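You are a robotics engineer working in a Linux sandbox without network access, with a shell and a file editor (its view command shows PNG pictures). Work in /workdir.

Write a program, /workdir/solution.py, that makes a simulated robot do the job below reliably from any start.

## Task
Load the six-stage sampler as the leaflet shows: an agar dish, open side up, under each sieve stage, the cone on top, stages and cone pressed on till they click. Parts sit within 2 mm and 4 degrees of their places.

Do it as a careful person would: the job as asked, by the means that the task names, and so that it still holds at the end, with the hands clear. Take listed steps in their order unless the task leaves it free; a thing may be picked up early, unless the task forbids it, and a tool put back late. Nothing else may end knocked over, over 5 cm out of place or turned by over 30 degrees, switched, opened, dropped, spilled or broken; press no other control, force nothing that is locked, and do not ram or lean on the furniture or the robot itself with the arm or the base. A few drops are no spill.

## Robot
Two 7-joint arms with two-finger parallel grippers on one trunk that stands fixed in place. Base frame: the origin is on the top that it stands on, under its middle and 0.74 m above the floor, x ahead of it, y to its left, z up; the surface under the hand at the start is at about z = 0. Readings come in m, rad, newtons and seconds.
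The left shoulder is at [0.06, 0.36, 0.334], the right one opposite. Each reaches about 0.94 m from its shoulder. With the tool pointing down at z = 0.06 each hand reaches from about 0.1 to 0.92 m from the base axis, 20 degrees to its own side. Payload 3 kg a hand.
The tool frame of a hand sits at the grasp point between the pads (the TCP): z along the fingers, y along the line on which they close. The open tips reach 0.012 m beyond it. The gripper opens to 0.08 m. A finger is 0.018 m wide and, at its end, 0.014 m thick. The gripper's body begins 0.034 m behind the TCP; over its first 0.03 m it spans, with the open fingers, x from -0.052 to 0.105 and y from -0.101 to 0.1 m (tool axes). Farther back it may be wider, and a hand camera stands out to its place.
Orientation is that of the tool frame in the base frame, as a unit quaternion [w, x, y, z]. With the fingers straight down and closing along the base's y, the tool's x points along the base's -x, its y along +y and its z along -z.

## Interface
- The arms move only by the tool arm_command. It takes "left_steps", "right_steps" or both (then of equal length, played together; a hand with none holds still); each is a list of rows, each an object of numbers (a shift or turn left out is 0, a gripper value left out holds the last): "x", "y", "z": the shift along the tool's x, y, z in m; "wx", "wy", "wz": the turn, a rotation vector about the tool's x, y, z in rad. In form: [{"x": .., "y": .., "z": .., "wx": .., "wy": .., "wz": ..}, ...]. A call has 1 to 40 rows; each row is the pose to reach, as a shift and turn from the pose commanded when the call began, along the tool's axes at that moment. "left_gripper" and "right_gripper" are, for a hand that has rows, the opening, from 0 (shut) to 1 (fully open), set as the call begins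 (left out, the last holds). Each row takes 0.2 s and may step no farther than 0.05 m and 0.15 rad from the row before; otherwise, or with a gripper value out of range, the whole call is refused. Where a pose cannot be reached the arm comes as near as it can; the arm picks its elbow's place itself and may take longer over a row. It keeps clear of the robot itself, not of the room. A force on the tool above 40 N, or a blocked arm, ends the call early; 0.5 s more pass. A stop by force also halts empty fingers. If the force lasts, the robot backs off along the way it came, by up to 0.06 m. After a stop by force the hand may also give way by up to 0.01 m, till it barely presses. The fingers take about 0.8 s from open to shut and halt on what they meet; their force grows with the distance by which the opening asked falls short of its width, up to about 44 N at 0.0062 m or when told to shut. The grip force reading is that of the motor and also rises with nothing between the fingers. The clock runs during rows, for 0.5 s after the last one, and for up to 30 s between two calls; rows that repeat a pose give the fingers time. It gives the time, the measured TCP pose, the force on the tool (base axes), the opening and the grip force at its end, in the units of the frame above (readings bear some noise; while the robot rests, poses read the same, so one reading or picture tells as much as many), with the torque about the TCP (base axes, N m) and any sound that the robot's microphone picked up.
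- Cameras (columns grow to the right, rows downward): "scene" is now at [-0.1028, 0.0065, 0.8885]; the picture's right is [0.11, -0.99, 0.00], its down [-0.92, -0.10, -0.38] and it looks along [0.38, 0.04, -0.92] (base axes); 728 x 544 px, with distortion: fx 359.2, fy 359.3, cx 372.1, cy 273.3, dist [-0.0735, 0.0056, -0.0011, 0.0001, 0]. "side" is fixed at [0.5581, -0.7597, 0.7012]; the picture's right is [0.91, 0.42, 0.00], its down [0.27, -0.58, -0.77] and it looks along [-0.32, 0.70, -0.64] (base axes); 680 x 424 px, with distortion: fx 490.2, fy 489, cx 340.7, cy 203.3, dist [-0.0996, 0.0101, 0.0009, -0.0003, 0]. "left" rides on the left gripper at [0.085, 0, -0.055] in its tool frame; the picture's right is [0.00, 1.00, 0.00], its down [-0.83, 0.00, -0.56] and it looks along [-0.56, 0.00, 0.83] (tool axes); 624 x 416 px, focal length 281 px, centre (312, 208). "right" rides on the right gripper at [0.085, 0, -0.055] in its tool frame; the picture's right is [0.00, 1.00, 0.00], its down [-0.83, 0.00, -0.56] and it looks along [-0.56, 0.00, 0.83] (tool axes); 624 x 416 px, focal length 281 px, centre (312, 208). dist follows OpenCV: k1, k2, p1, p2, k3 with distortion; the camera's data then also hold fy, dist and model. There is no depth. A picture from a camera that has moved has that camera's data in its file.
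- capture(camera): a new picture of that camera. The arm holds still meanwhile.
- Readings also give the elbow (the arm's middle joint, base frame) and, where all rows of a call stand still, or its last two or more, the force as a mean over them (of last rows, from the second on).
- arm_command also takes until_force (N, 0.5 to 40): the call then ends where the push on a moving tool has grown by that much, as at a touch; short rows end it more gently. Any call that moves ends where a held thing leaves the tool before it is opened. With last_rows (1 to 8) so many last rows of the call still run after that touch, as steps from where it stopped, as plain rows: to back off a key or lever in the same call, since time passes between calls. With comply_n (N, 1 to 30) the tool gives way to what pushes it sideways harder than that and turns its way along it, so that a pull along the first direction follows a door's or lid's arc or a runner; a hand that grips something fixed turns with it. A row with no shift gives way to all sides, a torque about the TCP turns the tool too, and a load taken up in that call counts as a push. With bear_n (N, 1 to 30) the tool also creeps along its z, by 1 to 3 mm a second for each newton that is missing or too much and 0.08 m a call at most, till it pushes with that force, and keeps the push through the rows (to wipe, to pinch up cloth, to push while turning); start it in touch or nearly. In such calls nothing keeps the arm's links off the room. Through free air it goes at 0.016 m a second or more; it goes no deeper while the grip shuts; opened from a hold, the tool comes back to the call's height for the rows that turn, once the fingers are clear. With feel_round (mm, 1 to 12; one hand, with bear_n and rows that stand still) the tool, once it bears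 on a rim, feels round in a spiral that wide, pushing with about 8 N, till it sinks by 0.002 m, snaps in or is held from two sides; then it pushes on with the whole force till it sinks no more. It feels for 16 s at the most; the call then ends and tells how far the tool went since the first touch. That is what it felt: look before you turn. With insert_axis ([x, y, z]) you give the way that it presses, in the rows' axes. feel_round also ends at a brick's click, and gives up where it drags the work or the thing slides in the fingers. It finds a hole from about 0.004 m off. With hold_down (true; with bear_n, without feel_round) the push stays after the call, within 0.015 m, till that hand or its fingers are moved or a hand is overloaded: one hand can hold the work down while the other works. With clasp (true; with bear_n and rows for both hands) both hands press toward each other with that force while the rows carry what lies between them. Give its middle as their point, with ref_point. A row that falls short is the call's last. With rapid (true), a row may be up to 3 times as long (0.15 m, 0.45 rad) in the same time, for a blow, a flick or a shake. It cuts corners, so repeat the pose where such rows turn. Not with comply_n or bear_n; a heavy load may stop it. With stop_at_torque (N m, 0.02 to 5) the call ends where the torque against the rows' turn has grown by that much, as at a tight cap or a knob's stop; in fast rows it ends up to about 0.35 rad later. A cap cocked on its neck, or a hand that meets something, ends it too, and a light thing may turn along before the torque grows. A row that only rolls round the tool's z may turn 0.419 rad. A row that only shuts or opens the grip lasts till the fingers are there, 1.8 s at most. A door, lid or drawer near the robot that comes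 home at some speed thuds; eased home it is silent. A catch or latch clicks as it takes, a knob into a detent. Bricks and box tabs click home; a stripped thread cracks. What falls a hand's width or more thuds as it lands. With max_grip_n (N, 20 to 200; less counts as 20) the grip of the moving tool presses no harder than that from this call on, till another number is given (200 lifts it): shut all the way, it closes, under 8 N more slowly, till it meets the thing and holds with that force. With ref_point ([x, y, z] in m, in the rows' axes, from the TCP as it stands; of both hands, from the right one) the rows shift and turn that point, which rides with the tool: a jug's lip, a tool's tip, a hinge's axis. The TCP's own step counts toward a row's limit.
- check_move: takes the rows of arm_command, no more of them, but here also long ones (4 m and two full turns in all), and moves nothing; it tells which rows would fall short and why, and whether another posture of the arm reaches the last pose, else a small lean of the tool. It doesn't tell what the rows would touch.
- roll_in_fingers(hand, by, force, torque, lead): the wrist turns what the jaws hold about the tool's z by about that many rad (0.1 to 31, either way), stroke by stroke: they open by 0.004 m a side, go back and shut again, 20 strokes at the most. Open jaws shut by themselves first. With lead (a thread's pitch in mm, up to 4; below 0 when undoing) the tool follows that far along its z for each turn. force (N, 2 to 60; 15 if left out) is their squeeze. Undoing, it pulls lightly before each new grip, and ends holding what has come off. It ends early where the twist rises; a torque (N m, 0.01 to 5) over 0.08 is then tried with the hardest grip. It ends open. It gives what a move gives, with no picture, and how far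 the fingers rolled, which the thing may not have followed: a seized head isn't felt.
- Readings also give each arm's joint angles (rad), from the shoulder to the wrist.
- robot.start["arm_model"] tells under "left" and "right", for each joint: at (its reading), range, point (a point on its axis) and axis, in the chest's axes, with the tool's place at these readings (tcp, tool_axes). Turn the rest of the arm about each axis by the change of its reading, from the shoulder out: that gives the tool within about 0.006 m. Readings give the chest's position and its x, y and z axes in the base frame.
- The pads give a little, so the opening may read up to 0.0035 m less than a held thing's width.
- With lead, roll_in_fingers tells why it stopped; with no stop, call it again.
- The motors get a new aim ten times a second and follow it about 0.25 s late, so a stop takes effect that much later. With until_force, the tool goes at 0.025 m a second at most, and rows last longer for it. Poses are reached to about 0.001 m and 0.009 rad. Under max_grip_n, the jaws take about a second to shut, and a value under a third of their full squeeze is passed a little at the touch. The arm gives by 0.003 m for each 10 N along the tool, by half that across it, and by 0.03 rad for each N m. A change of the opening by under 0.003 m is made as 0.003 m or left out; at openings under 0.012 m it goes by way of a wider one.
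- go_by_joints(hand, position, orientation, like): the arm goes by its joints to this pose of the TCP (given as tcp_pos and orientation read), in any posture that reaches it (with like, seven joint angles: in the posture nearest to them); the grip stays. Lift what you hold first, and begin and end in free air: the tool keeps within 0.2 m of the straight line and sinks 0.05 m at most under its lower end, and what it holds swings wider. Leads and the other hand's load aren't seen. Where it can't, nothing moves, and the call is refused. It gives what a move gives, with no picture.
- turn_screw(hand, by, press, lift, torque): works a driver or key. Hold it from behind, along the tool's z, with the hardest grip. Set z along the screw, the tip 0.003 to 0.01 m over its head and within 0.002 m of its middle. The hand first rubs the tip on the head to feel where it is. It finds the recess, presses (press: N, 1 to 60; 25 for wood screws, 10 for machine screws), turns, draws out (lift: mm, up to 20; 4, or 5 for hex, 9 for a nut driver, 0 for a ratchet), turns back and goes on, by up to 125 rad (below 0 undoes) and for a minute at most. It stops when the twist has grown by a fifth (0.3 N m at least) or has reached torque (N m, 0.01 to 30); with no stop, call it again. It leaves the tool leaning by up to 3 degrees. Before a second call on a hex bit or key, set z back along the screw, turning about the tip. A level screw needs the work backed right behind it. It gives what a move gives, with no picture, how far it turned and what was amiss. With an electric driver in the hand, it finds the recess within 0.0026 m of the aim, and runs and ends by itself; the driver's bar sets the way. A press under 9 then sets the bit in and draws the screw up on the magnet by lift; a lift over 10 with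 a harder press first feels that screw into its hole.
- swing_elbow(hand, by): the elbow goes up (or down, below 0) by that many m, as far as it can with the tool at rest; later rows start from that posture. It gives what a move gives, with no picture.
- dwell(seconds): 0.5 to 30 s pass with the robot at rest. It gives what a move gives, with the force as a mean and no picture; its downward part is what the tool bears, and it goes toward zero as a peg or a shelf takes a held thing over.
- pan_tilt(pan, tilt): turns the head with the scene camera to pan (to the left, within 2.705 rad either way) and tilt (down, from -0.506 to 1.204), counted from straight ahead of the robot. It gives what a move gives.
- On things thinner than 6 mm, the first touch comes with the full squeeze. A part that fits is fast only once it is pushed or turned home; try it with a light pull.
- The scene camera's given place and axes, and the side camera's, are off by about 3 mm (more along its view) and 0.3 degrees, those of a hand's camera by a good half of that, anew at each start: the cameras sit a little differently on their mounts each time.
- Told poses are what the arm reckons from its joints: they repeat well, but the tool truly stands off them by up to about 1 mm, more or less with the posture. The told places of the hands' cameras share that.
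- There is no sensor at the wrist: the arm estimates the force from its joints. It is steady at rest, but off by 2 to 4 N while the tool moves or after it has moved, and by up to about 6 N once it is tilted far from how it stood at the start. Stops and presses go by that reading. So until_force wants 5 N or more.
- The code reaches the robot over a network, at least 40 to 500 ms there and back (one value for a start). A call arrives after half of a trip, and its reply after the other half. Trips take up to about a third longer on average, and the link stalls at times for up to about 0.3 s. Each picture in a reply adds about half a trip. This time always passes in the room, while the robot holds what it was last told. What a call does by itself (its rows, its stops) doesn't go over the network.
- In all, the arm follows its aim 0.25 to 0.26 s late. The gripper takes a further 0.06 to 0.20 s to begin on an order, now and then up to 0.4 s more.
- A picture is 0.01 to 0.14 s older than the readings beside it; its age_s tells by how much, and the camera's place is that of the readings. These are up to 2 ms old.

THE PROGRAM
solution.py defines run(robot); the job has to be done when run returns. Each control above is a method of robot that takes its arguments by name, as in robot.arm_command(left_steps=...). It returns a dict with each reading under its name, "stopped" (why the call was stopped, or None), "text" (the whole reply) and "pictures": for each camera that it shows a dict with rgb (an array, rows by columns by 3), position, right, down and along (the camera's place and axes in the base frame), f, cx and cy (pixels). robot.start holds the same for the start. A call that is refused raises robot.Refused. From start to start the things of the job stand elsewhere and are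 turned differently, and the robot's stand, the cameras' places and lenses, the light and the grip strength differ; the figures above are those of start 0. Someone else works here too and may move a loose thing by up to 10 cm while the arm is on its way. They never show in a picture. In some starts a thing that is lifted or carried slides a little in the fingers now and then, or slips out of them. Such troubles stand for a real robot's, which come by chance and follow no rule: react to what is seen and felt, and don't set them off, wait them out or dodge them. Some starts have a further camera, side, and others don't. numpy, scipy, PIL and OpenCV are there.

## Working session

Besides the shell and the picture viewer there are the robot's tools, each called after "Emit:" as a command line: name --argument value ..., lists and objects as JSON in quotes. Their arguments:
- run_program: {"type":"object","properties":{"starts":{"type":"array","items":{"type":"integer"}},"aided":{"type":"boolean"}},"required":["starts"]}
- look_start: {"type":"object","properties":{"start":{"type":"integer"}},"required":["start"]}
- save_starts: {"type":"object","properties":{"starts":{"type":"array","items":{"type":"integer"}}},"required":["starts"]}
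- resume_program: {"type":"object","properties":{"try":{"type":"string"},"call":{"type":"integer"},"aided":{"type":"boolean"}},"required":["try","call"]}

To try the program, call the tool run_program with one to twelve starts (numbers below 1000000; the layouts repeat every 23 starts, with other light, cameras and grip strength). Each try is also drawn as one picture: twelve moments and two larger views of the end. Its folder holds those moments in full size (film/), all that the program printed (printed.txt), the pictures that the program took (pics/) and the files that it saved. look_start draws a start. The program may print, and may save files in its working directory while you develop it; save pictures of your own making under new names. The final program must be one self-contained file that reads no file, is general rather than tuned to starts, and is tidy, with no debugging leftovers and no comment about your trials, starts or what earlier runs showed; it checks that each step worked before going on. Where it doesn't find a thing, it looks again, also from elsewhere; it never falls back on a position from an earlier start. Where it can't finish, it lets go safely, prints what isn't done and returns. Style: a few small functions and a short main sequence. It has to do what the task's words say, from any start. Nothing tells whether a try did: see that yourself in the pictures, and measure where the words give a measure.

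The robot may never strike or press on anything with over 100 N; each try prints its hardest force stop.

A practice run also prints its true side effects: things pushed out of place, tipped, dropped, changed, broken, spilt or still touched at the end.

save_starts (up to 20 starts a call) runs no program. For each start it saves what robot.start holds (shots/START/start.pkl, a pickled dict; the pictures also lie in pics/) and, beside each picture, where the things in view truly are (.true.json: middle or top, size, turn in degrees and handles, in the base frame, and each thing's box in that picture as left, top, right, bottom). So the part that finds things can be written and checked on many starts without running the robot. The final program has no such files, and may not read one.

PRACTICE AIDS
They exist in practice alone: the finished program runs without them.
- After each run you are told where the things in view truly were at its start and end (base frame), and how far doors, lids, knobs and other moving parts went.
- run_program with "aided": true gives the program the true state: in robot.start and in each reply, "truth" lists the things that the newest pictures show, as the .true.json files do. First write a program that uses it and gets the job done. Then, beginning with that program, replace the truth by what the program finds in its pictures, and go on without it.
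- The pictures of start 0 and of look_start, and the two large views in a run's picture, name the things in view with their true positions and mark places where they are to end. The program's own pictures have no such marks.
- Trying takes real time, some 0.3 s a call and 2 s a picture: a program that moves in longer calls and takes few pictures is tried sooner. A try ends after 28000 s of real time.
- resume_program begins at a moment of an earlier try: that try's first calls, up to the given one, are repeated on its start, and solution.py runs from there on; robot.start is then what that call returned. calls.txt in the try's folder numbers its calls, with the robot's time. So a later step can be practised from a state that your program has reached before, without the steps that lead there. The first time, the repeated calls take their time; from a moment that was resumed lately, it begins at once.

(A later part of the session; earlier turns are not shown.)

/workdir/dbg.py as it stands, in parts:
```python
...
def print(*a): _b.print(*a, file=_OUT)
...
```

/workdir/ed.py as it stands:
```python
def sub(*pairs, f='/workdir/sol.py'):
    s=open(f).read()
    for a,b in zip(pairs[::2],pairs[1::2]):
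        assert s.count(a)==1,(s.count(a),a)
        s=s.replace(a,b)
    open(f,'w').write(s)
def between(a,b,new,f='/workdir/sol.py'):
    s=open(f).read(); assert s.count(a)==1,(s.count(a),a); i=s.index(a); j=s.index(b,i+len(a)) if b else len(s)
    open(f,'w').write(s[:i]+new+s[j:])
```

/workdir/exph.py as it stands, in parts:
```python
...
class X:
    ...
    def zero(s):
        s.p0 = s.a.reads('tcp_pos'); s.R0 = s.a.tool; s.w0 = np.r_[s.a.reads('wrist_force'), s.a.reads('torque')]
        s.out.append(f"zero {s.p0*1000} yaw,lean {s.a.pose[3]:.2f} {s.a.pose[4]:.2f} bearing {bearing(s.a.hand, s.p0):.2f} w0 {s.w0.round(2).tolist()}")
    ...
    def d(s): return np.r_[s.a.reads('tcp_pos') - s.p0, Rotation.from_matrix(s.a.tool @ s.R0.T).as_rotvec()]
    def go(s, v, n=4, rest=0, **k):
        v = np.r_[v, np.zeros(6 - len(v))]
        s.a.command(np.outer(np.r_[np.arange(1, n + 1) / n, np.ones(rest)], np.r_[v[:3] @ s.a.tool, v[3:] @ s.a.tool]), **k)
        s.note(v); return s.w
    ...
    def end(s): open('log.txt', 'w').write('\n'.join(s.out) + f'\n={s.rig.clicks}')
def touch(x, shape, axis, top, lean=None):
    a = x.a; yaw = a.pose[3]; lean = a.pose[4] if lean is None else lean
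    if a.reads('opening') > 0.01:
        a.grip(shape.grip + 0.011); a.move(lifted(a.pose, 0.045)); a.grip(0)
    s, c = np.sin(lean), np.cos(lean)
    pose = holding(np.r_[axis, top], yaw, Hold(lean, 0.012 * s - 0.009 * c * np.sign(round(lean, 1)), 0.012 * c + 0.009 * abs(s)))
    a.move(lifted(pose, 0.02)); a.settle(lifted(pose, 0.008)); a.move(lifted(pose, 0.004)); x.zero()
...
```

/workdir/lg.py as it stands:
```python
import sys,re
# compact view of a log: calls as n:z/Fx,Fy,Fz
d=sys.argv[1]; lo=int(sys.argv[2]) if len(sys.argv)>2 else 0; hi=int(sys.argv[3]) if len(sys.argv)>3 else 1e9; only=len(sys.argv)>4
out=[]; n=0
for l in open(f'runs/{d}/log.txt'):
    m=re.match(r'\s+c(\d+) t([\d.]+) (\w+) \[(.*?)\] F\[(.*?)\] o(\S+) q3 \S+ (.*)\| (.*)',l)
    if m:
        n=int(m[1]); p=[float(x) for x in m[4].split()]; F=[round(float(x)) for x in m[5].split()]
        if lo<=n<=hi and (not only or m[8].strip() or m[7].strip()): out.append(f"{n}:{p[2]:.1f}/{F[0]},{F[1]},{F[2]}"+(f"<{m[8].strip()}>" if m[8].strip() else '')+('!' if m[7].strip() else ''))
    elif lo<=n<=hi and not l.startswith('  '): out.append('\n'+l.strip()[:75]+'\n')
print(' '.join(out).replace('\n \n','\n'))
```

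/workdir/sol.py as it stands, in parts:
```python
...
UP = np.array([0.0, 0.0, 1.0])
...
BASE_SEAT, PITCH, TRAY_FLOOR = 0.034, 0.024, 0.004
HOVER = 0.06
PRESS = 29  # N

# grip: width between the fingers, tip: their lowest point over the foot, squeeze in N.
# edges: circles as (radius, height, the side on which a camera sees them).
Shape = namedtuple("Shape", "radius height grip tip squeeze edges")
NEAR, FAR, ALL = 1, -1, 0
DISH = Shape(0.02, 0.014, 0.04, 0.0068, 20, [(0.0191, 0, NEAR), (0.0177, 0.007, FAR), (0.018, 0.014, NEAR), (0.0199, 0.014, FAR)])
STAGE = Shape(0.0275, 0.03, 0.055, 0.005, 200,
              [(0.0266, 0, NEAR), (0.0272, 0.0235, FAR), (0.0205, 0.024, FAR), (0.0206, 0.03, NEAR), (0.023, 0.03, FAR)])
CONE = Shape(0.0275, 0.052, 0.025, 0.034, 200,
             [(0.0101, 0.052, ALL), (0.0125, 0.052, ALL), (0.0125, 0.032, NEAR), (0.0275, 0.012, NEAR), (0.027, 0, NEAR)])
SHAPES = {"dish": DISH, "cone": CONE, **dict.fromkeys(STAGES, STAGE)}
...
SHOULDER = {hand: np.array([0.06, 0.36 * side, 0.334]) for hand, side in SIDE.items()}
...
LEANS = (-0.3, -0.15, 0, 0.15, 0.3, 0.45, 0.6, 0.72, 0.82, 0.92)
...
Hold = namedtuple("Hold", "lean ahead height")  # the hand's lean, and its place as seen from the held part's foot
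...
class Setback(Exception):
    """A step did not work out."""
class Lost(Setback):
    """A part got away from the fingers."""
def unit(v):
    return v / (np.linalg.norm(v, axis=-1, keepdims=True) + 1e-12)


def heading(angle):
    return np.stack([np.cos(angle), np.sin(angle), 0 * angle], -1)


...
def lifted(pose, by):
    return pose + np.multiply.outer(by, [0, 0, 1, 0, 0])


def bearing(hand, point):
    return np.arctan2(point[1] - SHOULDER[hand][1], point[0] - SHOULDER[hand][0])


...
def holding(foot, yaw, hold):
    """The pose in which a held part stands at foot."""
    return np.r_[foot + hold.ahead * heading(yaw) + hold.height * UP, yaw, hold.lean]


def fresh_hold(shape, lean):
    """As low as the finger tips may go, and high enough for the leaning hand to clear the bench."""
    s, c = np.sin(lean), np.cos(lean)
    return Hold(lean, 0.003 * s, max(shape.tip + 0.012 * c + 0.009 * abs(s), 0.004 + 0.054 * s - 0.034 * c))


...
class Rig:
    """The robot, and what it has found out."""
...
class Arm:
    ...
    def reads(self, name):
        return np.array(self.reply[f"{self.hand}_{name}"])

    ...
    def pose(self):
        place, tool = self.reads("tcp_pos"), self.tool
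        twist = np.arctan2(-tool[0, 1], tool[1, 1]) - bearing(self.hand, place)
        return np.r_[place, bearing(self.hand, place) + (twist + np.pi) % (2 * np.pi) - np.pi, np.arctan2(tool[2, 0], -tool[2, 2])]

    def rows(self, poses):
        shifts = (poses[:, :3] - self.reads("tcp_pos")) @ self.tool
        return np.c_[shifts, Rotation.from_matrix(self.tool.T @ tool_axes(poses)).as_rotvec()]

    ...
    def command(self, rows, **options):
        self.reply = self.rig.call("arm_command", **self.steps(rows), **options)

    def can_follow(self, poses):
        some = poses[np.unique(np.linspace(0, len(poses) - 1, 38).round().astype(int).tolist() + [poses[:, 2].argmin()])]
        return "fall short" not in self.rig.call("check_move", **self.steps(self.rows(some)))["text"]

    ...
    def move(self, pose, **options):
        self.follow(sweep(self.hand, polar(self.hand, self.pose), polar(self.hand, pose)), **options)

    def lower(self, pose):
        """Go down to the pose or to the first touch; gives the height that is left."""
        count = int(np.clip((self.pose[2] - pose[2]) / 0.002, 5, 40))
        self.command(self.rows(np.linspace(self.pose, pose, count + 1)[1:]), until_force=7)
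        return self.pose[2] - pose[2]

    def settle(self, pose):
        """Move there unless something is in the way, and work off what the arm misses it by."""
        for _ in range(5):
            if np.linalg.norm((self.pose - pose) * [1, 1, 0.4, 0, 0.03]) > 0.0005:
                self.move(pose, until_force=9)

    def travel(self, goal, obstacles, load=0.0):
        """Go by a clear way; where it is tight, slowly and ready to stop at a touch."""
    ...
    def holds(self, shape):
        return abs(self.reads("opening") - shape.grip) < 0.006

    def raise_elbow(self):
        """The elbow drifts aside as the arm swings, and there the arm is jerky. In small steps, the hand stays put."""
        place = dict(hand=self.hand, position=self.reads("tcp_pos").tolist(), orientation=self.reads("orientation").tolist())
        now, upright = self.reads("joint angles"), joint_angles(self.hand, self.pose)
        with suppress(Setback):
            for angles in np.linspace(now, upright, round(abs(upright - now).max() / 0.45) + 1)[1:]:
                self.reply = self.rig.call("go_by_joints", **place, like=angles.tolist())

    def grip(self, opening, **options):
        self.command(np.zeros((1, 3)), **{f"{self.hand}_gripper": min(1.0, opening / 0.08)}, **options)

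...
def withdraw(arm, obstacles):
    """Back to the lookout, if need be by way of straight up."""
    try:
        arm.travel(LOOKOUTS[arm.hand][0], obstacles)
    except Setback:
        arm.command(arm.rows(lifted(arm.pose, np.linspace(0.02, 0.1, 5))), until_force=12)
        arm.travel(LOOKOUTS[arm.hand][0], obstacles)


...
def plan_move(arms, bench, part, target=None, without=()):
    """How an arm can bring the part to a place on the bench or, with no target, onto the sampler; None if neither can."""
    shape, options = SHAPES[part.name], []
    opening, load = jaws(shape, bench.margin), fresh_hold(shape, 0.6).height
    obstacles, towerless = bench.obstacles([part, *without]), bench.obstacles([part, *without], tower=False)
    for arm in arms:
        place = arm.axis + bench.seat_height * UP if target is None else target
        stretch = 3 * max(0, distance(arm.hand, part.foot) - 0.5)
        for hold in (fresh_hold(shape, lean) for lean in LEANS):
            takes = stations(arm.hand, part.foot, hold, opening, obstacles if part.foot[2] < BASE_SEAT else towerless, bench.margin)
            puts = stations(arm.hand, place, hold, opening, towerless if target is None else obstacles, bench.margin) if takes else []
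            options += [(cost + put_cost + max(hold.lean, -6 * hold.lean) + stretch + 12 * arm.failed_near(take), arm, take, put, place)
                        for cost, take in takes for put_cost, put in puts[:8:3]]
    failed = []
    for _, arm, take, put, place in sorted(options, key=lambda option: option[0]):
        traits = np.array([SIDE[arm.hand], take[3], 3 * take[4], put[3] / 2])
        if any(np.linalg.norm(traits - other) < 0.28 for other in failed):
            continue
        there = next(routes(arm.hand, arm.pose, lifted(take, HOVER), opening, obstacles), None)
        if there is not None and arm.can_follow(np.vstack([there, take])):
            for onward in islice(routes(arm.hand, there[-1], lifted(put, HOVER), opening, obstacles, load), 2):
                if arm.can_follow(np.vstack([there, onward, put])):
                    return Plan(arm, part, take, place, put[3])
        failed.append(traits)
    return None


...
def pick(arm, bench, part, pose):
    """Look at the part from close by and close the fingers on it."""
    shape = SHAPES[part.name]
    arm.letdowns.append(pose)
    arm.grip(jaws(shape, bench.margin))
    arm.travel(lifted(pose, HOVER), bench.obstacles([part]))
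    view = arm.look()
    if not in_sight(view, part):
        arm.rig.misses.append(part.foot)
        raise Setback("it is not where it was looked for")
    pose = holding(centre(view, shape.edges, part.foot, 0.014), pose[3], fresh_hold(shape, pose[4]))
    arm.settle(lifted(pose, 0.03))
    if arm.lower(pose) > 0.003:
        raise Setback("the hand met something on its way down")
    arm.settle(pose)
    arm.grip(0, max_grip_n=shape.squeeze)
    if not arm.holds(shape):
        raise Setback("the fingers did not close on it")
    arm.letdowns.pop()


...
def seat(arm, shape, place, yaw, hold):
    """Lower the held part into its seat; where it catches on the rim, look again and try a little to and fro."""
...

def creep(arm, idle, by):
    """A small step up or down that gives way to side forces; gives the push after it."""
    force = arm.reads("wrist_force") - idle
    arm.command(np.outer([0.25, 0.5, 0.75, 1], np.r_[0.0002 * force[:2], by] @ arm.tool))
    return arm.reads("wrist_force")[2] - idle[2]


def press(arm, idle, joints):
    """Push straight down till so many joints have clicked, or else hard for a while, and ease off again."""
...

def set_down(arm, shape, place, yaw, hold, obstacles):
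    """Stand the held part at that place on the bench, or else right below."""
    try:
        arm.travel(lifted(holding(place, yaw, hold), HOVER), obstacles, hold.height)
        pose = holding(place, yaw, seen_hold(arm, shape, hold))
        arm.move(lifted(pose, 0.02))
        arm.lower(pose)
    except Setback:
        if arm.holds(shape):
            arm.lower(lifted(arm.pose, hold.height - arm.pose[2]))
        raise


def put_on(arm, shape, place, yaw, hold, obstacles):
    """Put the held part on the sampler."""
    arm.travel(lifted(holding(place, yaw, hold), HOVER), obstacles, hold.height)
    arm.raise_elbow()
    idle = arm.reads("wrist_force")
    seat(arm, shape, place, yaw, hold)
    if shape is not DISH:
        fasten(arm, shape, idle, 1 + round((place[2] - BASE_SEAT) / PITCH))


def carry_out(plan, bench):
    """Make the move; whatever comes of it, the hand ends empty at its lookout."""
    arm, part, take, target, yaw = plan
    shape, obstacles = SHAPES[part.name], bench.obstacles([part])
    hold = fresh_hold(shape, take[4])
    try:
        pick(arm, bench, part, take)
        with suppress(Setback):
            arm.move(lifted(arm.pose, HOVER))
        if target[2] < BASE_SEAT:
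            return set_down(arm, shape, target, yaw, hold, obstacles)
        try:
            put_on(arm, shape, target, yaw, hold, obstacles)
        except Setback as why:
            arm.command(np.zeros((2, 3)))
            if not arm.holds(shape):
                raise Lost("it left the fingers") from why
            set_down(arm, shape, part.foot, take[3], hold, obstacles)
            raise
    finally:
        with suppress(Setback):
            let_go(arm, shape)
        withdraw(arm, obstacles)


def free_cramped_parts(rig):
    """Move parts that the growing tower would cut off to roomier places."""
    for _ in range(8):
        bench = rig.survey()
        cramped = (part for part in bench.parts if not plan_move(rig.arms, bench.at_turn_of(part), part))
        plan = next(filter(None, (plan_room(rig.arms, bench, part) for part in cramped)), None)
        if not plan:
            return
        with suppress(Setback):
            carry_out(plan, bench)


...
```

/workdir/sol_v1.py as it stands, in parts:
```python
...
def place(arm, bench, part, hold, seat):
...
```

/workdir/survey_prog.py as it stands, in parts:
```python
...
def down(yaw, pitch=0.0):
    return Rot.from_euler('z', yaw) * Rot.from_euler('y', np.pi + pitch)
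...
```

```bash
cd /workdir && cat runs/034*/log.txt
```

```text
zero [247.3 166.1 225. ] yaw,lean -0.80 0.15 bearing -0.80 w0 [-0.7, 1.6, 2.1, -0.39, -0.49, -0.14]
zero [242.5 170.8 247.3] yaw,lean -0.80 0.15 bearing -0.80 w0 [-2.9, 2.5, 1.9, -0.45, -0.48, 0.18]
u0.0,0.0,-1.5 d0.0,0.3,-1.3 F-0.2,0.6,-0 T3,8 
u0.0,0.0,-1.5 d0.0,0.4,-3.5 F0.0,0.1,-0 T8,9 
u0.0,0.0,-1.5 d0.3,0.1,-3.7 F-0.5,0.7,3 T2,13 
u-0.4,0.5,-1.5 d0.5,0.4,-3.9 F-1.5,-0.3,5 T2,-1 
u-0.9,0.3,-1.5 d-0.4,0.3,-4.2 F0.8,0.6,10 T0,3 
u-0.2,0.5,-1.5 d-0.3,0.5,-4.3 F0.2,-0.6,12 T-6,-3 
u-0.4,0.2,-1.5 d-0.5,0.4,-4.4 F0.8,0.0,14 T-7,-13 
u-0.3,0.4,-1.5 d-0.4,0.3,-4.6 F0.0,0.7,20 T-12,-14 
u-0.5,0.6,-1.5 d-0.4,0.6,-4.7 F0.0,-0.4,22 T-17,-15 
u-0.5,0.4,-1.5 d-0.7,0.4,-4.7 F0.6,1.0,27 T-21,-12 snap
ratio [-0.33, 0.32]
u0.0,0.0,0.0 d-0.4,0.4,-4.7 F0.6,1.0,27 T-21,-11 
u1.6,-1.6,4.9 d0.1,0.7,-4.4 F-1.3,0.0,16 T-20,-8 
u1.6,-1.6,4.9 d0.5,0.2,-3.9 F-1.5,0.6,5 T-9,0 pop
u0.0,0.0,3.0 d0.3,0.0,-2.5 F-0.1,-0.5,-0 T-5,-2 
zero [242.8 170.8 244.8] yaw,lean -0.80 0.15 bearing -0.80 w0 [-3.0, 2.0, 1.5, -0.5, -0.5, -0.06]
u0.0,0.0,-1.5 d0.2,0.1,-0.9 F-0.2,0.4,3 T9,-12 
u-0.4,0.5,-1.5 d-0.1,0.0,-1.0 F0.9,0.6,5 T6,-24 
u-0.1,0.7,-1.5 d0.3,0.3,-1.1 F-0.8,-0.5,8 T-1,-19 
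u-0.7,0.4,-1.5 d0.0,0.5,-1.3 F0.3,-1.1,13 T-5,-22 
u-0.3,0.2,-1.5 d0.2,0.1,-1.9 F-0.5,-0.3,16 T-4,-21 
u-0.6,0.4,-1.5 d-0.2,0.1,-2.0 F1.1,0.5,17 T-1,-29 
u-0.2,0.7,-1.5 d-0.2,0.4,-2.3 F0.7,-0.7,22 T-4,-35 
u-0.3,0.3,-1.5 d-0.1,0.3,-2.4 F-0.1,0.0,24 T-7,-35 
u-0.5,0.6,-1.5 d-0.1,0.6,-2.4 F-0.3,-0.8,27 T-11,-28 snap
ratio [-0.32, 0.37]
u0.0,0.0,0.0 d-0.1,0.6,-2.4 F-0.4,-0.8,27 T-11,-30 
u1.6,-1.8,4.9 d0.1,0.0,-2.3 F-0.8,0.7,17 T-8,-24 
u1.6,-1.8,4.9 d0.5,-0.3,-1.8 F-1.8,1.2,6 T2,-19 
u0.0,0.0,3.0 d0.2,-0.2,-1.5 F-0.8,0.7,1 T10,-22 
zero [243.  170.6 243.3] yaw,lean -0.80 0.15 bearing -0.80 w0 [-3.8, 2.7, 2.3, -0.4, -0.72, -0.1]
u0.0,0.0,-1.5 d0.4,0.2,0.5 F-0.1,-0.1,2 T2,-1 
u-0.4,0.4,-1.5 d0.1,0.2,0.3 F0.8,0.2,6 T0,-2 
u-0.1,0.5,-1.5 d0.6,0.4,0.2 F-1.2,-0.2,9 T-1,-5 
u-0.8,0.4,-1.5 d0.4,0.2,0.0 F-0.4,0.2,11 T2,-8 
u-0.6,0.6,-1.5 d-0.2,0.3,-0.3 F0.8,-0.5,16 T5,-12 
u-0.3,0.4,-1.5 d0.3,0.3,-0.4 F-0.4,0.0,19 T3,-1 
u-0.6,0.5,-1.5 d-0.1,0.6,-0.5 F0.5,-1.2,21 T1,0 
u-0.4,0.2,-1.5 d-0.5,0.3,-0.7 F1.4,-0.2,26 T4,-3 
ratio [-0.36, 0.35]
u0.0,0.0,0.0 d-0.5,0.3,-0.7 F1.3,-0.1,26 T5,-4 
u1.8,-1.7,4.8 d0.1,-0.1,-0.5 F0.6,-0.1,16 T2,19 
u1.8,-1.7,4.8 d0.8,-0.6,0.1 F0.6,-0.8,6 T2,39 pop
u0.0,0.0,3.0 d0.7,-0.4,1.5 F2.4,-1.8,-1 T11,40 
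zero [243.7 170.2 244.8] yaw,lean -0.80 0.15 bearing -0.80 w0 [-1.4, 0.9, 1.6, -0.29, -0.32, -0.14]
=0
```

```bash
cd /workdir && cat >> exph.py <<'EOF'
def cycle(x, pose, ratio, need, goal=36, least=0, dz=0.003, wp=0.0, wf=0.00025):
    a = x.a; n = len(x.out); c0 = x.rig.clicks; ev = []
    a.settle(lifted(pose, 0.007)); a.move(lifted(pose, 0.0025)); x.zero()
    for k in range(8):
        if x.go([0, 0, -0.0012], 1)[2] > 1.5: break
    p0 = x.d[:2]; d0 = x.w[2] / 2400; u = np.r_[0, 0, -d0]
    for k in range(14):
        w = x.w
        if x.rig.clicks >= need and w[2] > least: break
        step = np.clip((goal - w[2]) / 2600, 0, dz)
        v = np.r_[wf * w[:2] - wp * (x.d[:2] - p0) + ratio * step, -step]; u += v; w = x.go(v, 2)
        if a.reply.get('heard') or a.reply['stopped']: ev.append(f"{a.reply.get('heard')}@{w[2]:.0f}{'!' * bool(a.reply['stopped'])}")
    s = f"{c0} {ev} k{k} F{x.w[:3]} dp{(x.d[:2] - p0) * 1000} r{(-u[:2] / u[2]).round(2).tolist()} {x.rig.clicks}"
    x.go(-u / -u[2] * 0.03, 1); x.out[n:] = [s + f" up:{a.reply.get('heard') or ''}"]
def tip(x, axis, top, lean):
    s, c = np.sin(lean), np.cos(lean)
    return holding(np.r_[axis, top], x.a.pose[3], Hold(lean, 0.012 * s - 0.009 * c * np.sign(round(lean, 1)), 0.012 * c + 0.009 * abs(s)))
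EOF
cat > exp6.py <<'EOF'
def run(robot):
    x = X(robot, 'left')
    try:
        axis = [0.24762, 0.16603] if x.a.pose[1] > 0.1 else [0.24808, 0.00447]
        touch(x, CONE, axis, 0.230); pose = tip(x, axis, 0.230, 0.15)
        r = -0.35 * heading(bearing('left', axis))[:2]
        for k in range(6): cycle(x, pose, r, 1, least=22)
        x.out.append('position')
        for k in range(6): cycle(x, pose, r, 1, least=22, wp=0.8, wf=0.0001)
    finally: x.end()
EOF
cat sol.py exph.py exp6.py > solution.py
```

```text
(no output)
```

Emit:
resume_program --try "027_start2" --call 1061

```text
start 2: the program ran to its end; ended at 1537 s after 127 calls; force stops 0; side effects: none; picture: runs/035_start2/film.png
truly, at the start (base frame, m): small agar dish middle [0.101, 0.149, 0.007], turned 157.0 degrees; small agar dish middle [0.386, -0.173, 0.011], turned -48.0 degrees; small agar dish middle [0.308, -0.028, 0.011], turned 156.0 degrees; small agar dish middle [0.316, 0.288, 0.007], turned 159.0 degrees; small agar dish middle [0.424, 0.199, 0.007], turned 163.0 degrees; small agar dish middle [0.125, 0.073, 0.007], turned -37.0 degrees; sieve stage middle [0.259, 0.453, 0.015], turned 29.0 degrees; sieve stage middle [0.128, 0.249, 0.015], turned 98.0 degrees; sieve stage middle [0.222, 0.574, 0.015], turned 114.0 degrees; sieve stage middle [0.376, 0.442, 0.015], turned 131.0 degrees; sieve stage middle [0.34, 0.576, 0.015], turned -73.0 degrees; sieve stage middle [0.213, 0.363, 0.015], turned -96.0 degrees; inlet cone middle [0.428, 0.314, 0.026], turned -96.0 degrees; leaflet middle [0.588, 0.346, 0.133], turned -82.0 degrees
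truly, at the end (base frame, m): sieve stage middle [0.248, 0.166, 0.049], turned -25.0 degrees; sieve stage middle [0.248, 0.167, 0.073], turned 111.0 degrees; sieve stage middle [0.248, 0.167, 0.097], turned 21.0 degrees; sieve stage middle [0.248, 0.167, 0.121], turned 34.0 degrees; sieve stage middle [0.248, 0.167, 0.145], turned -160.0 degrees; sieve stage middle [0.248, 0.167, 0.169], turned -146.0 degrees; inlet cone middle [0.248, 0.167, 0.204], turned -135.0 degrees; dish tray middle [0.346, -0.095, 0.005], turned -83.0 degrees; leaflet middle [0.588, 0.346, 0.133], turned -82.0 degrees
```

```bash
cd /workdir && cat runs/035*/log.txt
```

```text
zero [247.3 166.1 225. ] yaw,lean -0.80 0.15 bearing -0.80 w0 [-0.7, 1.6, 2.1, -0.39, -0.49, -0.14]
zero [242.5 170.8 247.3] yaw,lean -0.80 0.15 bearing -0.80 w0 [-2.9, 2.5, 1.9, -0.45, -0.48, 0.18]
0 ['snap@27'] k4 F[-0.5  0.2 27.4] dp[-0.1  0.1] r[-0.21, 0.24] 1 up:
1 [] k3 F[-0.5  0.5 22.3] dp[-0.1  0.1] r[-0.21, 0.19] 1 up:
1 [] k3 F[ 0.4  1.  22.8] dp[-0.4 -0.6] r[-0.23, 0.15] 1 up:
1 [] k4 F[-0.3  0.2 26. ] dp[-0.3  0.1] r[-0.19, 0.23] 1 up:pop
0 ['snap@29'] k4 F[-0.8 -0.4 29.1] dp[0.1 0.7] r[-0.23, 0.27] 1 up:
1 [] k3 F[ 0.3  0.5 22.4] dp[-0.4 -0.1] r[-0.22, 0.18] 1 up:
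position
1 ['pop@22', 'snap@26'] k4 F[-0.6 -0.2 26.4] dp[-0.2  0.2] r[-0.17, 0.21] 1 up:
1 [] k3 F[-0.3  0.5 22.6] dp[ 0.1 -0.2] r[-0.17, 0.19] 1 up:
1 [] k3 F[-0.3  1.1 25. ] dp[-0.2  0. ] r[-0.13, 0.18] 1 up:
1 [] k3 F[-0.7 -0.3 23.9] dp[-0.2  0.3] r[-0.24, 0.18] 1 up:
1 [] k3 F[-1.4  1.4 23.2] dp[-0.3 -0.2] r[-0.24, 0.21] 1 up:
1 ['pop@24', 'snap@29'] k4 F[ 0.   1.8 28.9] dp[0.4 0.5] r[-0.19, 0.22] 1 up:
=1
```

```bash
cd /workdir && for d in 027_start4 019_start11 027_start5 027_start3 027_start22 027_start1 019_start0; do echo == $d; grep -B3 -A8 "left the fingers\.$" runs/$d/log.txt | grep -E "^  c.*(left the|leav|held|slip)|^plan_move|Another.*left the" | sed -E 's/F\[.*q3 [-0-9.]+//; s/ to \[.*//' | cut -c1-130; done; grep -E "plan_move (black|green)" runs/027_start4/log.txt runs/019_start11/log.txt | cut -c1-120; grep -B12 "lean 0.92" runs/027_start1/log.txt | cut -c1-150 | tail -8
```

```text
== 027_start4
  c129 t170.9 left [469.7 320.6 102.6]  row 6 (left hand): the held thing left the tool; the commanded pose is now | 
Another try with the black part: it left the fingers.
plan_move black [300.69  17.25  36.  ] right twist -0.15 lean 0.0
== 019_start11
  c97 t119.6 right [396.7  22.3 111.5]  row 6 (right hand): the held thing left the tool; the commanded pose is no | 
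Another try with the dish part: it left the fingers.
plan_move dish [305.02  78.47  36.  ] right twist 0.00 lean 0.0
plan_move dish [425.41  -8.4    0.  ] left twist -0.60 lean 0.15
  c352 t448.7 left [467.8 179.6  78.6]  row 1 (left hand): the held thing left the tool; the commanded pose is now | 
Another try with the green part: it left the fingers.
plan_move green [305.02  78.47 108.  ] left twist -0.00 lean 0.0
== 027_start5
  c142 t160.9 left [346.1 226.5 103.3]  row 7 (left hand): the held thing left the tool; the commanded pose is now | 
Another try with the black part: it left the fingers.
plan_move black [303.14 192.09  36.  ] left twist -0.00 lean 0.15
plan_move black [373.83 262.56   0.  ] left twist 1.05 lean 0.3
  c457 t594.7 left [338.6 508.8  79.2]  row 2 (left hand): the held thing left the tool; the commanded pose is now | 
Another try with the yellow part: it left the fingers.
plan_move yellow [303.14 192.09 132.  ] right twist 0.00 lean 0.0
plan_move yellow [348.82 507.67   0.  ] left twist -0.00 lean 0.3
== 027_start3
  c324 t442.1 left [394.8 114.2 150.1]  row 6 (left hand): the held thing left the tool; the commanded pose is now | 
Another try with the green part: it left the fingers.
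plan_move green [302.77   3.36 108.  ] left twist -0.00 lean 0.0
plan_move green [421.29 167.88   0.  ] left twist -0.15 lean 0.15
== 027_start22
  c433 t587.6 right [ 258.  -115.5  213.1]  row 15 (right hand): the held thing left the tool; the commanded pose is n | thud
Another try with the dish part: it left the fingers.
plan_move dish [186.32  21.33 156.  ] left twist -0.00 lean 0.0
plan_move dish [ 243.66 -149.17    4.  ] left twist -0.30 lean 0.72
== 027_start1
  c162 t247.5 right [252.    5.8 144.3]  row 10 (right hand): the held thing left the tool; the commanded pose is n | 
Another try with the dish part: it left the fingers.
plan_move dish [248.08   4.73  60.  ] right twist 0.00 lean 0.0
plan_move dish [367.47 -96.1    0.  ] left twist -0.60 lean 0.0
  c735 t1111.5 left [375.2 157.2 153.2]  row 4 (left hand): the held thing left the tool; the commanded pose is now | 
Another try with the cone part: it left the fingers.
plan_move cone [248.08   4.73 180.  ] left twist -0.00 lean 0.0
plan_move cone [375.18 163.76   0.  ] left twist -0.00 lean 0.15
== 019_start0
  c126 t172.9 left [387.8 302.4  80. ]  row 2 (left hand): the held thing left the tool; the commanded pose is now | 
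Another try with the black part: it left the fingers.
plan_move black [223.99  -2.57  36.  ] right twist 0.00 lean 0.15
plan_move black [375.71 328.98   0.  ] left twist -0.00 lean 0.3
  c360 t516.8 right [ 297.2 -100.4  144.8]  row 7 (right hand): the held thing left the tool; the commanded pose is no | thud
Another try with the dish part: it left the fingers.
plan_move dish [223.99  -2.57 108.  ] left twist -0.00 lean 0.0
plan_move dish [ 282.09 -166.37    4.  ] right twist -0.75 lean 0.3
  c595 t855.4 left [351.9  65.5 222.9]  row 4 (left hand): the held thing left the tool; the commanded pose is now | thud
Another try with the cone part: it left the fingers.
plan_move cone [223.99  -2.57 180.  ] right twist -1.80 lean 0.0
plan_move cone [351.55  70.76   0.  ] left twist 0.15 lean 0.15
runs/027_start4/log.txt:plan_move green [321.82 423.29   0.  ] left twist -0.00 lean 0.3 to [300.64  17.42 130.  ]
runs/027_start4/log.txt:plan_move black [445.51 429.47   0.  ] left twist -0.00 lean 0.15 to [300.64  17.42  58.  ]
runs/027_start4/log.txt:plan_move black [445.16 429.44   0.  ] left twist -0.00 lean 0.15 to [300.64  17.42  34.  ]
runs/027_start4/log.txt:plan_move black [300.69  17.25  36.  ] right twist -0.15 lean 0.0 to [300.73  17.09  34.  ]
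runs/019_start11/log.txt:plan_move green [466.32 180.71   0.  ] left twist -0.00 lean 0.15 to [304.92  78.42 130.  ]
runs/019_start11/log.txt:plan_move black [465.62 306.6    0.  ] left twist -0.00 lean 0.15 to [304.92  78.42  58.  ]
runs/019_start11/log.txt:plan_move black [465.  309.2   0. ] left twist 0.15 lean 0.15 to [304.92  78.42  34.  ]
runs/019_start11/log.txt:plan_move green [465.98 180.48   0.  ] left twist -0.00 lean 0.15 to [304.92  78.42 106.  ]
runs/019_start11/log.txt:plan_move green [305.02  78.47 108.  ] left twist -0.00 lean 0.0 to [304.92  78.42 106.  ]
  c129 t200.1 left [248.7   3.4  53.9] F[-0.9  1.   9.2] o0.054 q3 0.148  | 
  c130 t201.6 left [248.8   3.4  53.8] F[-1.6  2.  12.3] o0.054 q3 0.148  | 
  c131 t203.2 left [248.7   3.2  53.5] F[ 0.2  3.  14.6] o0.054 q3 0.147  | 
  c132 t204.7 left [248.5   4.   52.5] F[-0.2  4.5 17.8] o0.054 q3 0.145  | snap
  c133 t205.6 left [248.5   4.   52.5] F[-0.1  4.5 17.8] o0.054 q3 0.145  | 
  c134 t207.1 left [248.5   4.   52.6] F[ 1.2 -0.2 11.1] o0.054 q3 0.145  | 
  j143 t220.2 [-0.2  -0.28 -0.01  2.07 -0.13  1.94 -0.23] 
plan_move dish [ 277.46 -163.33    4.  ] right twist 0.74 lean 0.92 to [248.08   4.99  58.  ]
```

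```bash
cd /workdir && cat > e3.py <<'EOF'
from ed import *
sub('PRESS = 29  # N','PRESS = 37  # N',
'# grip: width between the fingers, tip: their lowest point over the foot, squeeze in N.','# grip: width between the fingers, tip: their lowest point over the foot, face: the height at which it is pressed.',
'"radius height grip tip squeeze edges"','"radius height grip tip face edges"',
'0.0068, 20, [','0.0068, None, [','0.055, 0.005, 200,','0.055, 0.005, PITCH,','0.034, 200,','0.034, 0.052,',
'''    def can_follow(''','''    def shift(self, by, rows=1, **options):
        self.command(np.linspace(0, by @ self.tool, rows + 1)[1:], **options)

    def can_follow(''',
'''    def grip(self, opening, **options):
        self.command(np.zeros((1, 3)), **{f"{self.hand}_gripper": min(1.0, opening / 0.08)}, **options)''',
'''    def grip(self, opening, **options):
        self.shift(0 * UP, **{f"{self.hand}_gripper": min(1.0, opening / 0.08)}, **options)''',
'arm.command(arm.rows(lifted(arm.pose, np.linspace(0.02, 0.1, 5))), until_force=12)','arm.shift(0.1 * UP, 5, until_force=12)',
'''    arm.grip(0, max_grip_n=shape.squeeze)
    if not''','''    arm.grip(0, max_grip_n=20)
    if not''',
'for hold in (fresh_hold(shape, lean) for lean in LEANS):','for hold in (fresh_hold(shape, lean) for lean in (LEANS[:-1] if shape is DISH else LEANS)):',
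)
between('def creep(','def set_down(','''def press(arm, pose, joints):
    """Push on the sampler with the finger tips till so many joints have clicked; gives how far over the pose they ended.

    A side force of a few newtons pops the lower joints open. So the hand gives way to it, and it goes in and out
    along the slant at which the yielding arm pushes straight down.
    """
    arm.settle(lifted(pose, 0.009))
    arm.move(lifted(pose, 0.003))
    idle, way = arm.reads("wrist_force"), -0.002 * (UP + 0.3 * heading(bearing(arm.hand, pose)))
    for _ in range(12):
        force, height = arm.reads("wrist_force") - idle, arm.pose[2] - pose[2]
        if arm.rig.clicks >= joints or arm.reply["stopped"] or height < -0.005:
            break
        step = 0.00025 * force * [1, 1, 0]
        step += unit(way + step) * np.clip((PRESS - idle[2] - force[2]) / 3000, 0, 0.0025)
        arm.shift(step, 2)
        way += step
    arm.shift(-0.03 * unit(way))
    return height


def fasten(arm, shape, place, yaw, lean):
    """Press till the part has clicked, and any joint below that has popped open has clicked again."""
    s, c = np.sin(lean), np.cos(lean)
    tips = Hold(lean, 0.012 * s - 0.009 * c * np.clip(8 * lean, -1, 1), shape.face + 0.012 * c + 0.009 * abs(s))
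    joints = 1 + round((place[2] - BASE_SEAT) / PITCH)
    arm.grip(0)
    for _ in range(6):
        if abs(press(arm, holding(place, yaw, tips), joints) + 0.001) > 0.003:
            raise Setback("it is not in its seat")
        if arm.rig.clicks >= joints:
            return


def let_go(arm, shape):
    opening = arm.reads("opening")
    arm.grip(np.clip(shape.grip + 0.011, opening, opening + 0.012))
    arm.move(lifted(arm.pose, HOVER))


''')
between('def put_on(','def free_cramped_parts(','''def put_on(arm, shape, place, yaw, hold, obstacles):
    """Put the held part on the sampler."""
    arm.travel(lifted(holding(place, yaw, hold), HOVER), obstacles, hold.height)
    arm.raise_elbow()
    seat(arm, shape, place, yaw, hold)
    if shape.face:
        let_go(arm, shape)
        fasten(arm, shape, place, yaw, hold.lean)


def carry_out(plan, bench):
    """Make the move; whatever comes of it, the hand ends empty at its lookout."""
    arm, part, take, target, yaw = plan
    shape, obstacles = SHAPES[part.name], bench.obstacles([part])
    hold = fresh_hold(shape, take[4])
    try:
        pick(arm, bench, part, take)
        with suppress(Setback):
            arm.move(lifted(arm.pose, HOVER))
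        if target[2] < BASE_SEAT:
            return set_down(arm, shape, target, yaw, hold, obstacles)
        try:
            put_on(arm, shape, target, yaw, hold, obstacles)
        except Setback as why:
            arm.shift(0 * UP, 2)
            if not arm.holds(shape):
                raise Lost(why) from why
            set_down(arm, shape, part.foot, take[3], hold, obstacles)
            raise
    finally:
        with suppress(Setback):
            let_go(arm, shape)
        withdraw(arm, obstacles)


''')
EOF
python e3.py; cat > exp6.py <<'EOF'
def _run(robot):
    rig = Rig(robot); a = rig.arms[0]; rig.clicks = 6
    axis = np.array([0.18632, 0.02133, 0.178]); yaw, lean = a.pose[3:]
    for k in range(12):
        if a.reads('wrist_force')[2] > 1: a.shift(0.0015 * UP + 0.0002 * (a.reads('wrist_force') - [-0.7, -1.2, 0]) * [1, 1, 0], 3)
    let_go(a, CONE); fasten(a, CONE, axis, yaw, lean); print('clicks', rig.clicks)
EOF
cat sol.py dbg.py exp6.py > solution.py; grep -E "calibrate left" runs/019_start22/log.txt
```

```text
calibrate left mount [ 1.08 -0.84 -0.16] axis [186.5   21.24   0.  ]
```

Emit:
resume_program --try "019_start22" --call 531

```text
start 22: the program ran to its end; ended at 685 s after 21 calls; force stops 0; side effects: none; picture: runs/036_start22/film.png
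truly, at the start (base frame, m): small agar dish middle [0.311, -0.048, 0.007], turned 123.0 degrees; small agar dish middle [0.25, -0.433, 0.007], turned 133.0 degrees; small agar dish middle [0.503, -0.081, 0.007], turned 89.0 degrees; small agar dish middle [0.377, 0.078, 0.007], turned -172.0 degrees; small agar dish middle [0.06, -0.084, 0.007], turned 117.0 degrees; small agar dish middle [0.312, -0.159, 0.011], turned -81.0 degrees; sieve stage middle [0.283, 0.115, 0.015], turned 19.0 degrees; sieve stage middle [0.215, 0.376, 0.015], turned 82.0 degrees; sieve stage middle [0.327, 0.203, 0.015], turned -172.0 degrees; sieve stage middle [0.37, 0.299, 0.015], turned -119.0 degrees; sieve stage middle [0.089, 0.119, 0.015], turned -160.0 degrees; sieve stage middle [0.22, 0.288, 0.015], turned -34.0 degrees; inlet cone middle [0.06, 0.224, 0.026], turned 30.0 degrees; leaflet middle [0.544, 0.188, 0.133], turned -84.0 degrees; dish tray middle [0.268, -0.23, 0.005], turned -87.0 degrees
truly, at the end (base frame, m): small agar dish middle [0.186, 0.021, 0.041], turned 155.0 degrees; small agar dish middle [0.187, 0.021, 0.161], turned -136.0 degrees; small agar dish middle [0.187, 0.022, 0.137], turned 97.0 degrees; small agar dish middle [0.187, 0.022, 0.089], turned -128.0 degrees; small agar dish middle [0.187, 0.021, 0.065], turned 95.0 degrees; small agar dish middle [0.186, 0.021, 0.113], turned -4.0 degrees; sieve stage middle [0.186, 0.022, 0.049], turned 9.0 degrees; sieve stage middle [0.186, 0.022, 0.073], turned -17.0 degrees; sieve stage middle [0.186, 0.022, 0.097], turned 148.0 degrees; sieve stage middle [0.186, 0.022, 0.121], turned 174.0 degrees; sieve stage middle [0.186, 0.022, 0.145], turned -95.0 degrees; sieve stage middle [0.186, 0.022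, 0.169], turned -82.0 degrees; inlet cone middle [0.186, 0.022, 0.204], turned 41.0 degrees; dish tray middle [0.268, -0.23, 0.005], turned -87.0 degrees; leaflet middle [0.544, 0.188, 0.133], turned -84.0 degrees
clicks 7
END [] 0 []
```

```bash
cd /workdir && python lg.py 036_start22 | cut -c1-2500
```

```text
1:227.2/0,1,19 2:227.3/-1,-2,12 3:227.3/-1,-2,9 8:289.0/0,-1,0 12:244.9/0,-1,10 13:244.5/-1,0,15 14:244.1/-1,-1,21 15:243.9/-1,-1,27 16:243.7/-2,-2,33 17:243.6/0,-2,36<snap> 
clicks 7
END [] 0 []
```

```bash
cd /workdir && cat > exp6.py <<'EOF'
def _run(robot):
    rig = Rig(robot); arm = a = rig.arms[0]; rig.clicks = 6
    axis = np.array([0.1865, 0.02124, 0.178]); yaw, lean = a.pose[3:]
    for k in range(12):
        if a.reads('wrist_force')[2] > 1: a.shift(0.0015 * UP + 0.0002 * (a.reads('wrist_force') - [-0.7, -1.2, 0]) * [1, 1, 0], 3)
    let_go(a, CONE); a.grip(0)
    s, c = np.sin(lean), np.cos(lean)
    pose = holding(axis, yaw, Hold(lean, 0.012 * s - 0.009 * c * np.clip(8 * lean, -1, 1), 0.052 + 0.012 * c + 0.009 * abs(s)))
    for top, shove, n in ((30, 5, 1), (36, 5, 1), (36, 8, 1), (36, 5, 2), (36, 8, 1), (36, 8, 2), (25, 8, 1)):
        for mode in ('pop', 'try'):
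            if mode == 'pop' and rig.clicks < 7: continue
            arm.settle(lifted(pose, 0.009)); arm.move(lifted(pose, 0.003))
            idle, way = arm.reads("wrist_force"), -0.002 * (UP + 0.3 * heading(bearing(arm.hand, pose)))
            goal = 12 if mode == 'pop' else top
            for _ in range(12):
                force = arm.reads("wrist_force") - idle
                if force[2] + idle[2] > goal - 2: break
                step = 0.00025 * force * [1, 1, 0]
                step += unit(way + step) * np.clip((goal - idle[2] - force[2]) / 3000, 0, 0.0025)
                arm.shift(step, 2); way += step
            if mode == 'pop':
                arm.shift(np.array([0.002, 0, 0]), 3); arm.shift(np.array([-0.002, 0, 0]), 3); arm.shift(-0.03 * unit(way)); continue
            c0 = rig.clicks
            arm.command(np.outer([shove / 1000] * n + [-0.03], unit(way) @ arm.tool))
            print('TRY', top, shove, n, c0, '->', rig.clicks, arm.reply.get('heard'), (arm.pose - pose)[:3] * 1000, (arm.reply['stopped'] or '')[18:70])
            arm.move(lifted(pose, 0.02))
EOF
cat sol.py dbg.py exp6.py > solution.py
```

```text
(no output)
```

Emit:
resume_program --try "019_start22" --call 531

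```text
start 22: the program ran to its end; ended at 803 s after 147 calls; force stops 6, the hardest at 56 N; side effects: none; picture: runs/037_start22/film.png
truly, at the start (base frame, m): small agar dish middle [0.311, -0.048, 0.007], turned 123.0 degrees; small agar dish middle [0.25, -0.433, 0.007], turned 133.0 degrees; small agar dish middle [0.503, -0.081, 0.007], turned 89.0 degrees; small agar dish middle [0.377, 0.078, 0.007], turned -172.0 degrees; small agar dish middle [0.06, -0.084, 0.007], turned 117.0 degrees; small agar dish middle [0.312, -0.159, 0.011], turned -81.0 degrees; sieve stage middle [0.283, 0.115, 0.015], turned 19.0 degrees; sieve stage middle [0.215, 0.376, 0.015], turned 82.0 degrees; sieve stage middle [0.327, 0.203, 0.015], turned -172.0 degrees; sieve stage middle [0.37, 0.299, 0.015], turned -119.0 degrees; sieve stage middle [0.089, 0.119, 0.015], turned -160.0 degrees; sieve stage middle [0.22, 0.288, 0.015], turned -34.0 degrees; inlet cone middle [0.06, 0.224, 0.026], turned 30.0 degrees; leaflet middle [0.544, 0.188, 0.133], turned -84.0 degrees; dish tray middle [0.268, -0.23, 0.005], turned -87.0 degrees
truly, at the end (base frame, m): sieve stage middle [0.186, 0.022, 0.049], turned 9.0 degrees; sieve stage middle [0.186, 0.022, 0.073], turned -17.0 degrees; sieve stage middle [0.186, 0.022, 0.097], turned 148.0 degrees; sieve stage middle [0.186, 0.022, 0.121], turned 174.0 degrees; sieve stage middle [0.187, 0.022, 0.145], turned -95.0 degrees; sieve stage middle [0.187, 0.022, 0.169], turned -82.0 degrees; inlet cone middle [0.187, 0.022, 0.204], turned 41.0 degrees; dish tray middle [0.268, -0.23, 0.005], turned -87.0 degrees; leaflet middle [0.544, 0.188, 0.133], turned -84.0 degrees
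TRY 30 5 1 6 -> 7 snap [ 1.6  -3.53 18.42] 
TRY 36 5 1 7 -> 5 pop, pop [ 0.3  -0.23  0.62] left hand): the force on the tool passed its limit a
TRY 36 8 1 7 -> 6 pop [ 1.2  -0.93  0.22] left hand): the force on the tool passed its limit a
TRY 36 5 2 6 -> 7 snap [-0.1   0.67  0.22] left hand): the force on the tool passed its limit a
TRY 36 8 1 7 -> 7 None [-0.   -0.63 -0.28] left hand): the force on the tool passed its limit a
TRY 36 8 2 7 -> 7 None [-0.3  -0.13  0.32] left hand): the force on the tool passed its limit a
TRY 25 8 1 7 -> 7 None [ 2.7  -3.93 20.82] 
END [] 0 []
```

```bash
cd /workdir && cat > e4.py <<'EOF'
from ed import *
sub('''    for _ in range(12):
        force, height''','''    for _ in range(10):
        force, height''',
'''    arm.shift(-0.03 * unit(way))
''','''    shove = [0.006] * bool(arm.rig.clicks < joints and abs(height) < 0.003)
    arm.command(np.outer([*shove, -0.03], unit(way) @ arm.tool))
    arm.move(lifted(pose, 0.02))
''',
'if abs(press(arm, holding(place, yaw, tips), joints) + 0.001) > 0.003:','if not -0.005 < press(arm, holding(place, yaw, tips), joints) < 0.002:')
EOF
python e4.py; cat > exp7.py <<'EOF'
import pickle
def run(robot):
    rig = Rig(robot); a = rig.arms[0]
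    a.move(np.r_[a.pose[0] - 0.03, a.pose[1], 0.45, a.pose[3:]])
    for dist, leans in ((0.52, (-0.5, -0.65, -0.8, -1.0)), (0.3, (0.92, 1.05, 1.2))):
        for lean in leans:
            pose = np.r_[SHOULDER['left'][:2] + dist * heading(0.55)[:2], 0.012, 0.55, lean]
            h = max(0.108 * np.sin(-lean), 0.054 * np.sin(lean)) - 0.033 * np.cos(lean)
            try:
                a.move(lifted(pose, 0.15)); a.move(lifted(pose, h)); a.lower(lifted(pose, h - 0.035))
                print(lean, round(a.pose[4], 3), 'model', round(h * 1000, 1), 'touch', a.pose[2] * 1000, bool(a.reply['stopped']))
                a.move(lifted(pose, 0.15))
            except Setback as e: print(lean, e)
EOF
cat sol.py exp7.py > solution.py
```

```text
(no output)
```

Emit:
run_program --starts '[3]' --aided true

```text
start 3: the program ran to its end; ended at 38 s after 21 calls; force stops 0; side effects: none; picture: runs/038_start3/film.png
truly, at the start (base frame, m): small agar dish middle [0.328, -0.077, 0.007], turned -72.0 degrees; small agar dish middle [0.513, -0.245, 0.007], turned 5.0 degrees; small agar dish middle [0.186, -0.107, 0.007], turned -125.0 degrees; small agar dish middle [0.399, -0.262, 0.011], turned 174.0 degrees; small agar dish middle [0.482, -0.136, 0.007], turned 109.0 degrees; small agar dish middle [0.325, -0.315, 0.011], turned 22.0 degrees; sieve stage middle [0.399, 0.361, 0.015], turned 116.0 degrees; sieve stage middle [0.216, 0.141, 0.015], turned -165.0 degrees; sieve stage middle [0.207, 0.287, 0.015], turned 161.0 degrees; sieve stage middle [0.426, 0.224, 0.015], turned 146.0 degrees; sieve stage middle [0.432, 0.082, 0.015], turned 170.0 degrees; sieve stage middle [0.303, 0.227, 0.015], turned -67.0 degrees; inlet cone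 middle [0.512, 0.045, 0.026], turned 107.0 degrees; leaflet middle [0.672, 0.071, 0.133], turned -92.0 degrees
truly, at the end (base frame, m): small agar dish middle [0.328, -0.077, 0.007], turned -72.0 degrees; small agar dish middle [0.513, -0.245, 0.007], turned 5.0 degrees; small agar dish middle [0.186, -0.107, 0.007], turned -125.0 degrees; small agar dish middle [0.399, -0.262, 0.011], turned 174.0 degrees; small agar dish middle [0.482, -0.136, 0.007], turned 109.0 degrees; small agar dish middle [0.325, -0.315, 0.011], turned 22.0 degrees; sieve stage middle [0.399, 0.361, 0.015], turned 116.0 degrees; sieve stage middle [0.216, 0.141, 0.015], turned -165.0 degrees; sieve stage middle [0.207, 0.287, 0.015], turned 161.0 degrees; sieve stage middle [0.426, 0.224, 0.015], turned 146.0 degrees; sieve stage middle [0.432, 0.082, 0.015], turned 170.0 degrees; sieve stage middle [0.303, 0.227, 0.015], turned -67.0 degrees; inlet cone middle [0.512, 0.045, 0.026], turned 107.0 degrees; leaflet middle [0.672, 0.071, 0.133], turned -92.0 degrees
-0.5 -0.502 model 22.8 touch 15.100000000000001 True
-0.65 the left arm did not arrive (out of reach)
-0.8 the left arm did not arrive (out of reach)
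-1.0 the left arm did not arrive (out of reach)
0.92 0.915 model 23.0 touch 14.7 True
1.05 1.048 model 30.4 touch 22.9 True
1.2 1.198 model 38.4 touch 32.300000000000004 True
```

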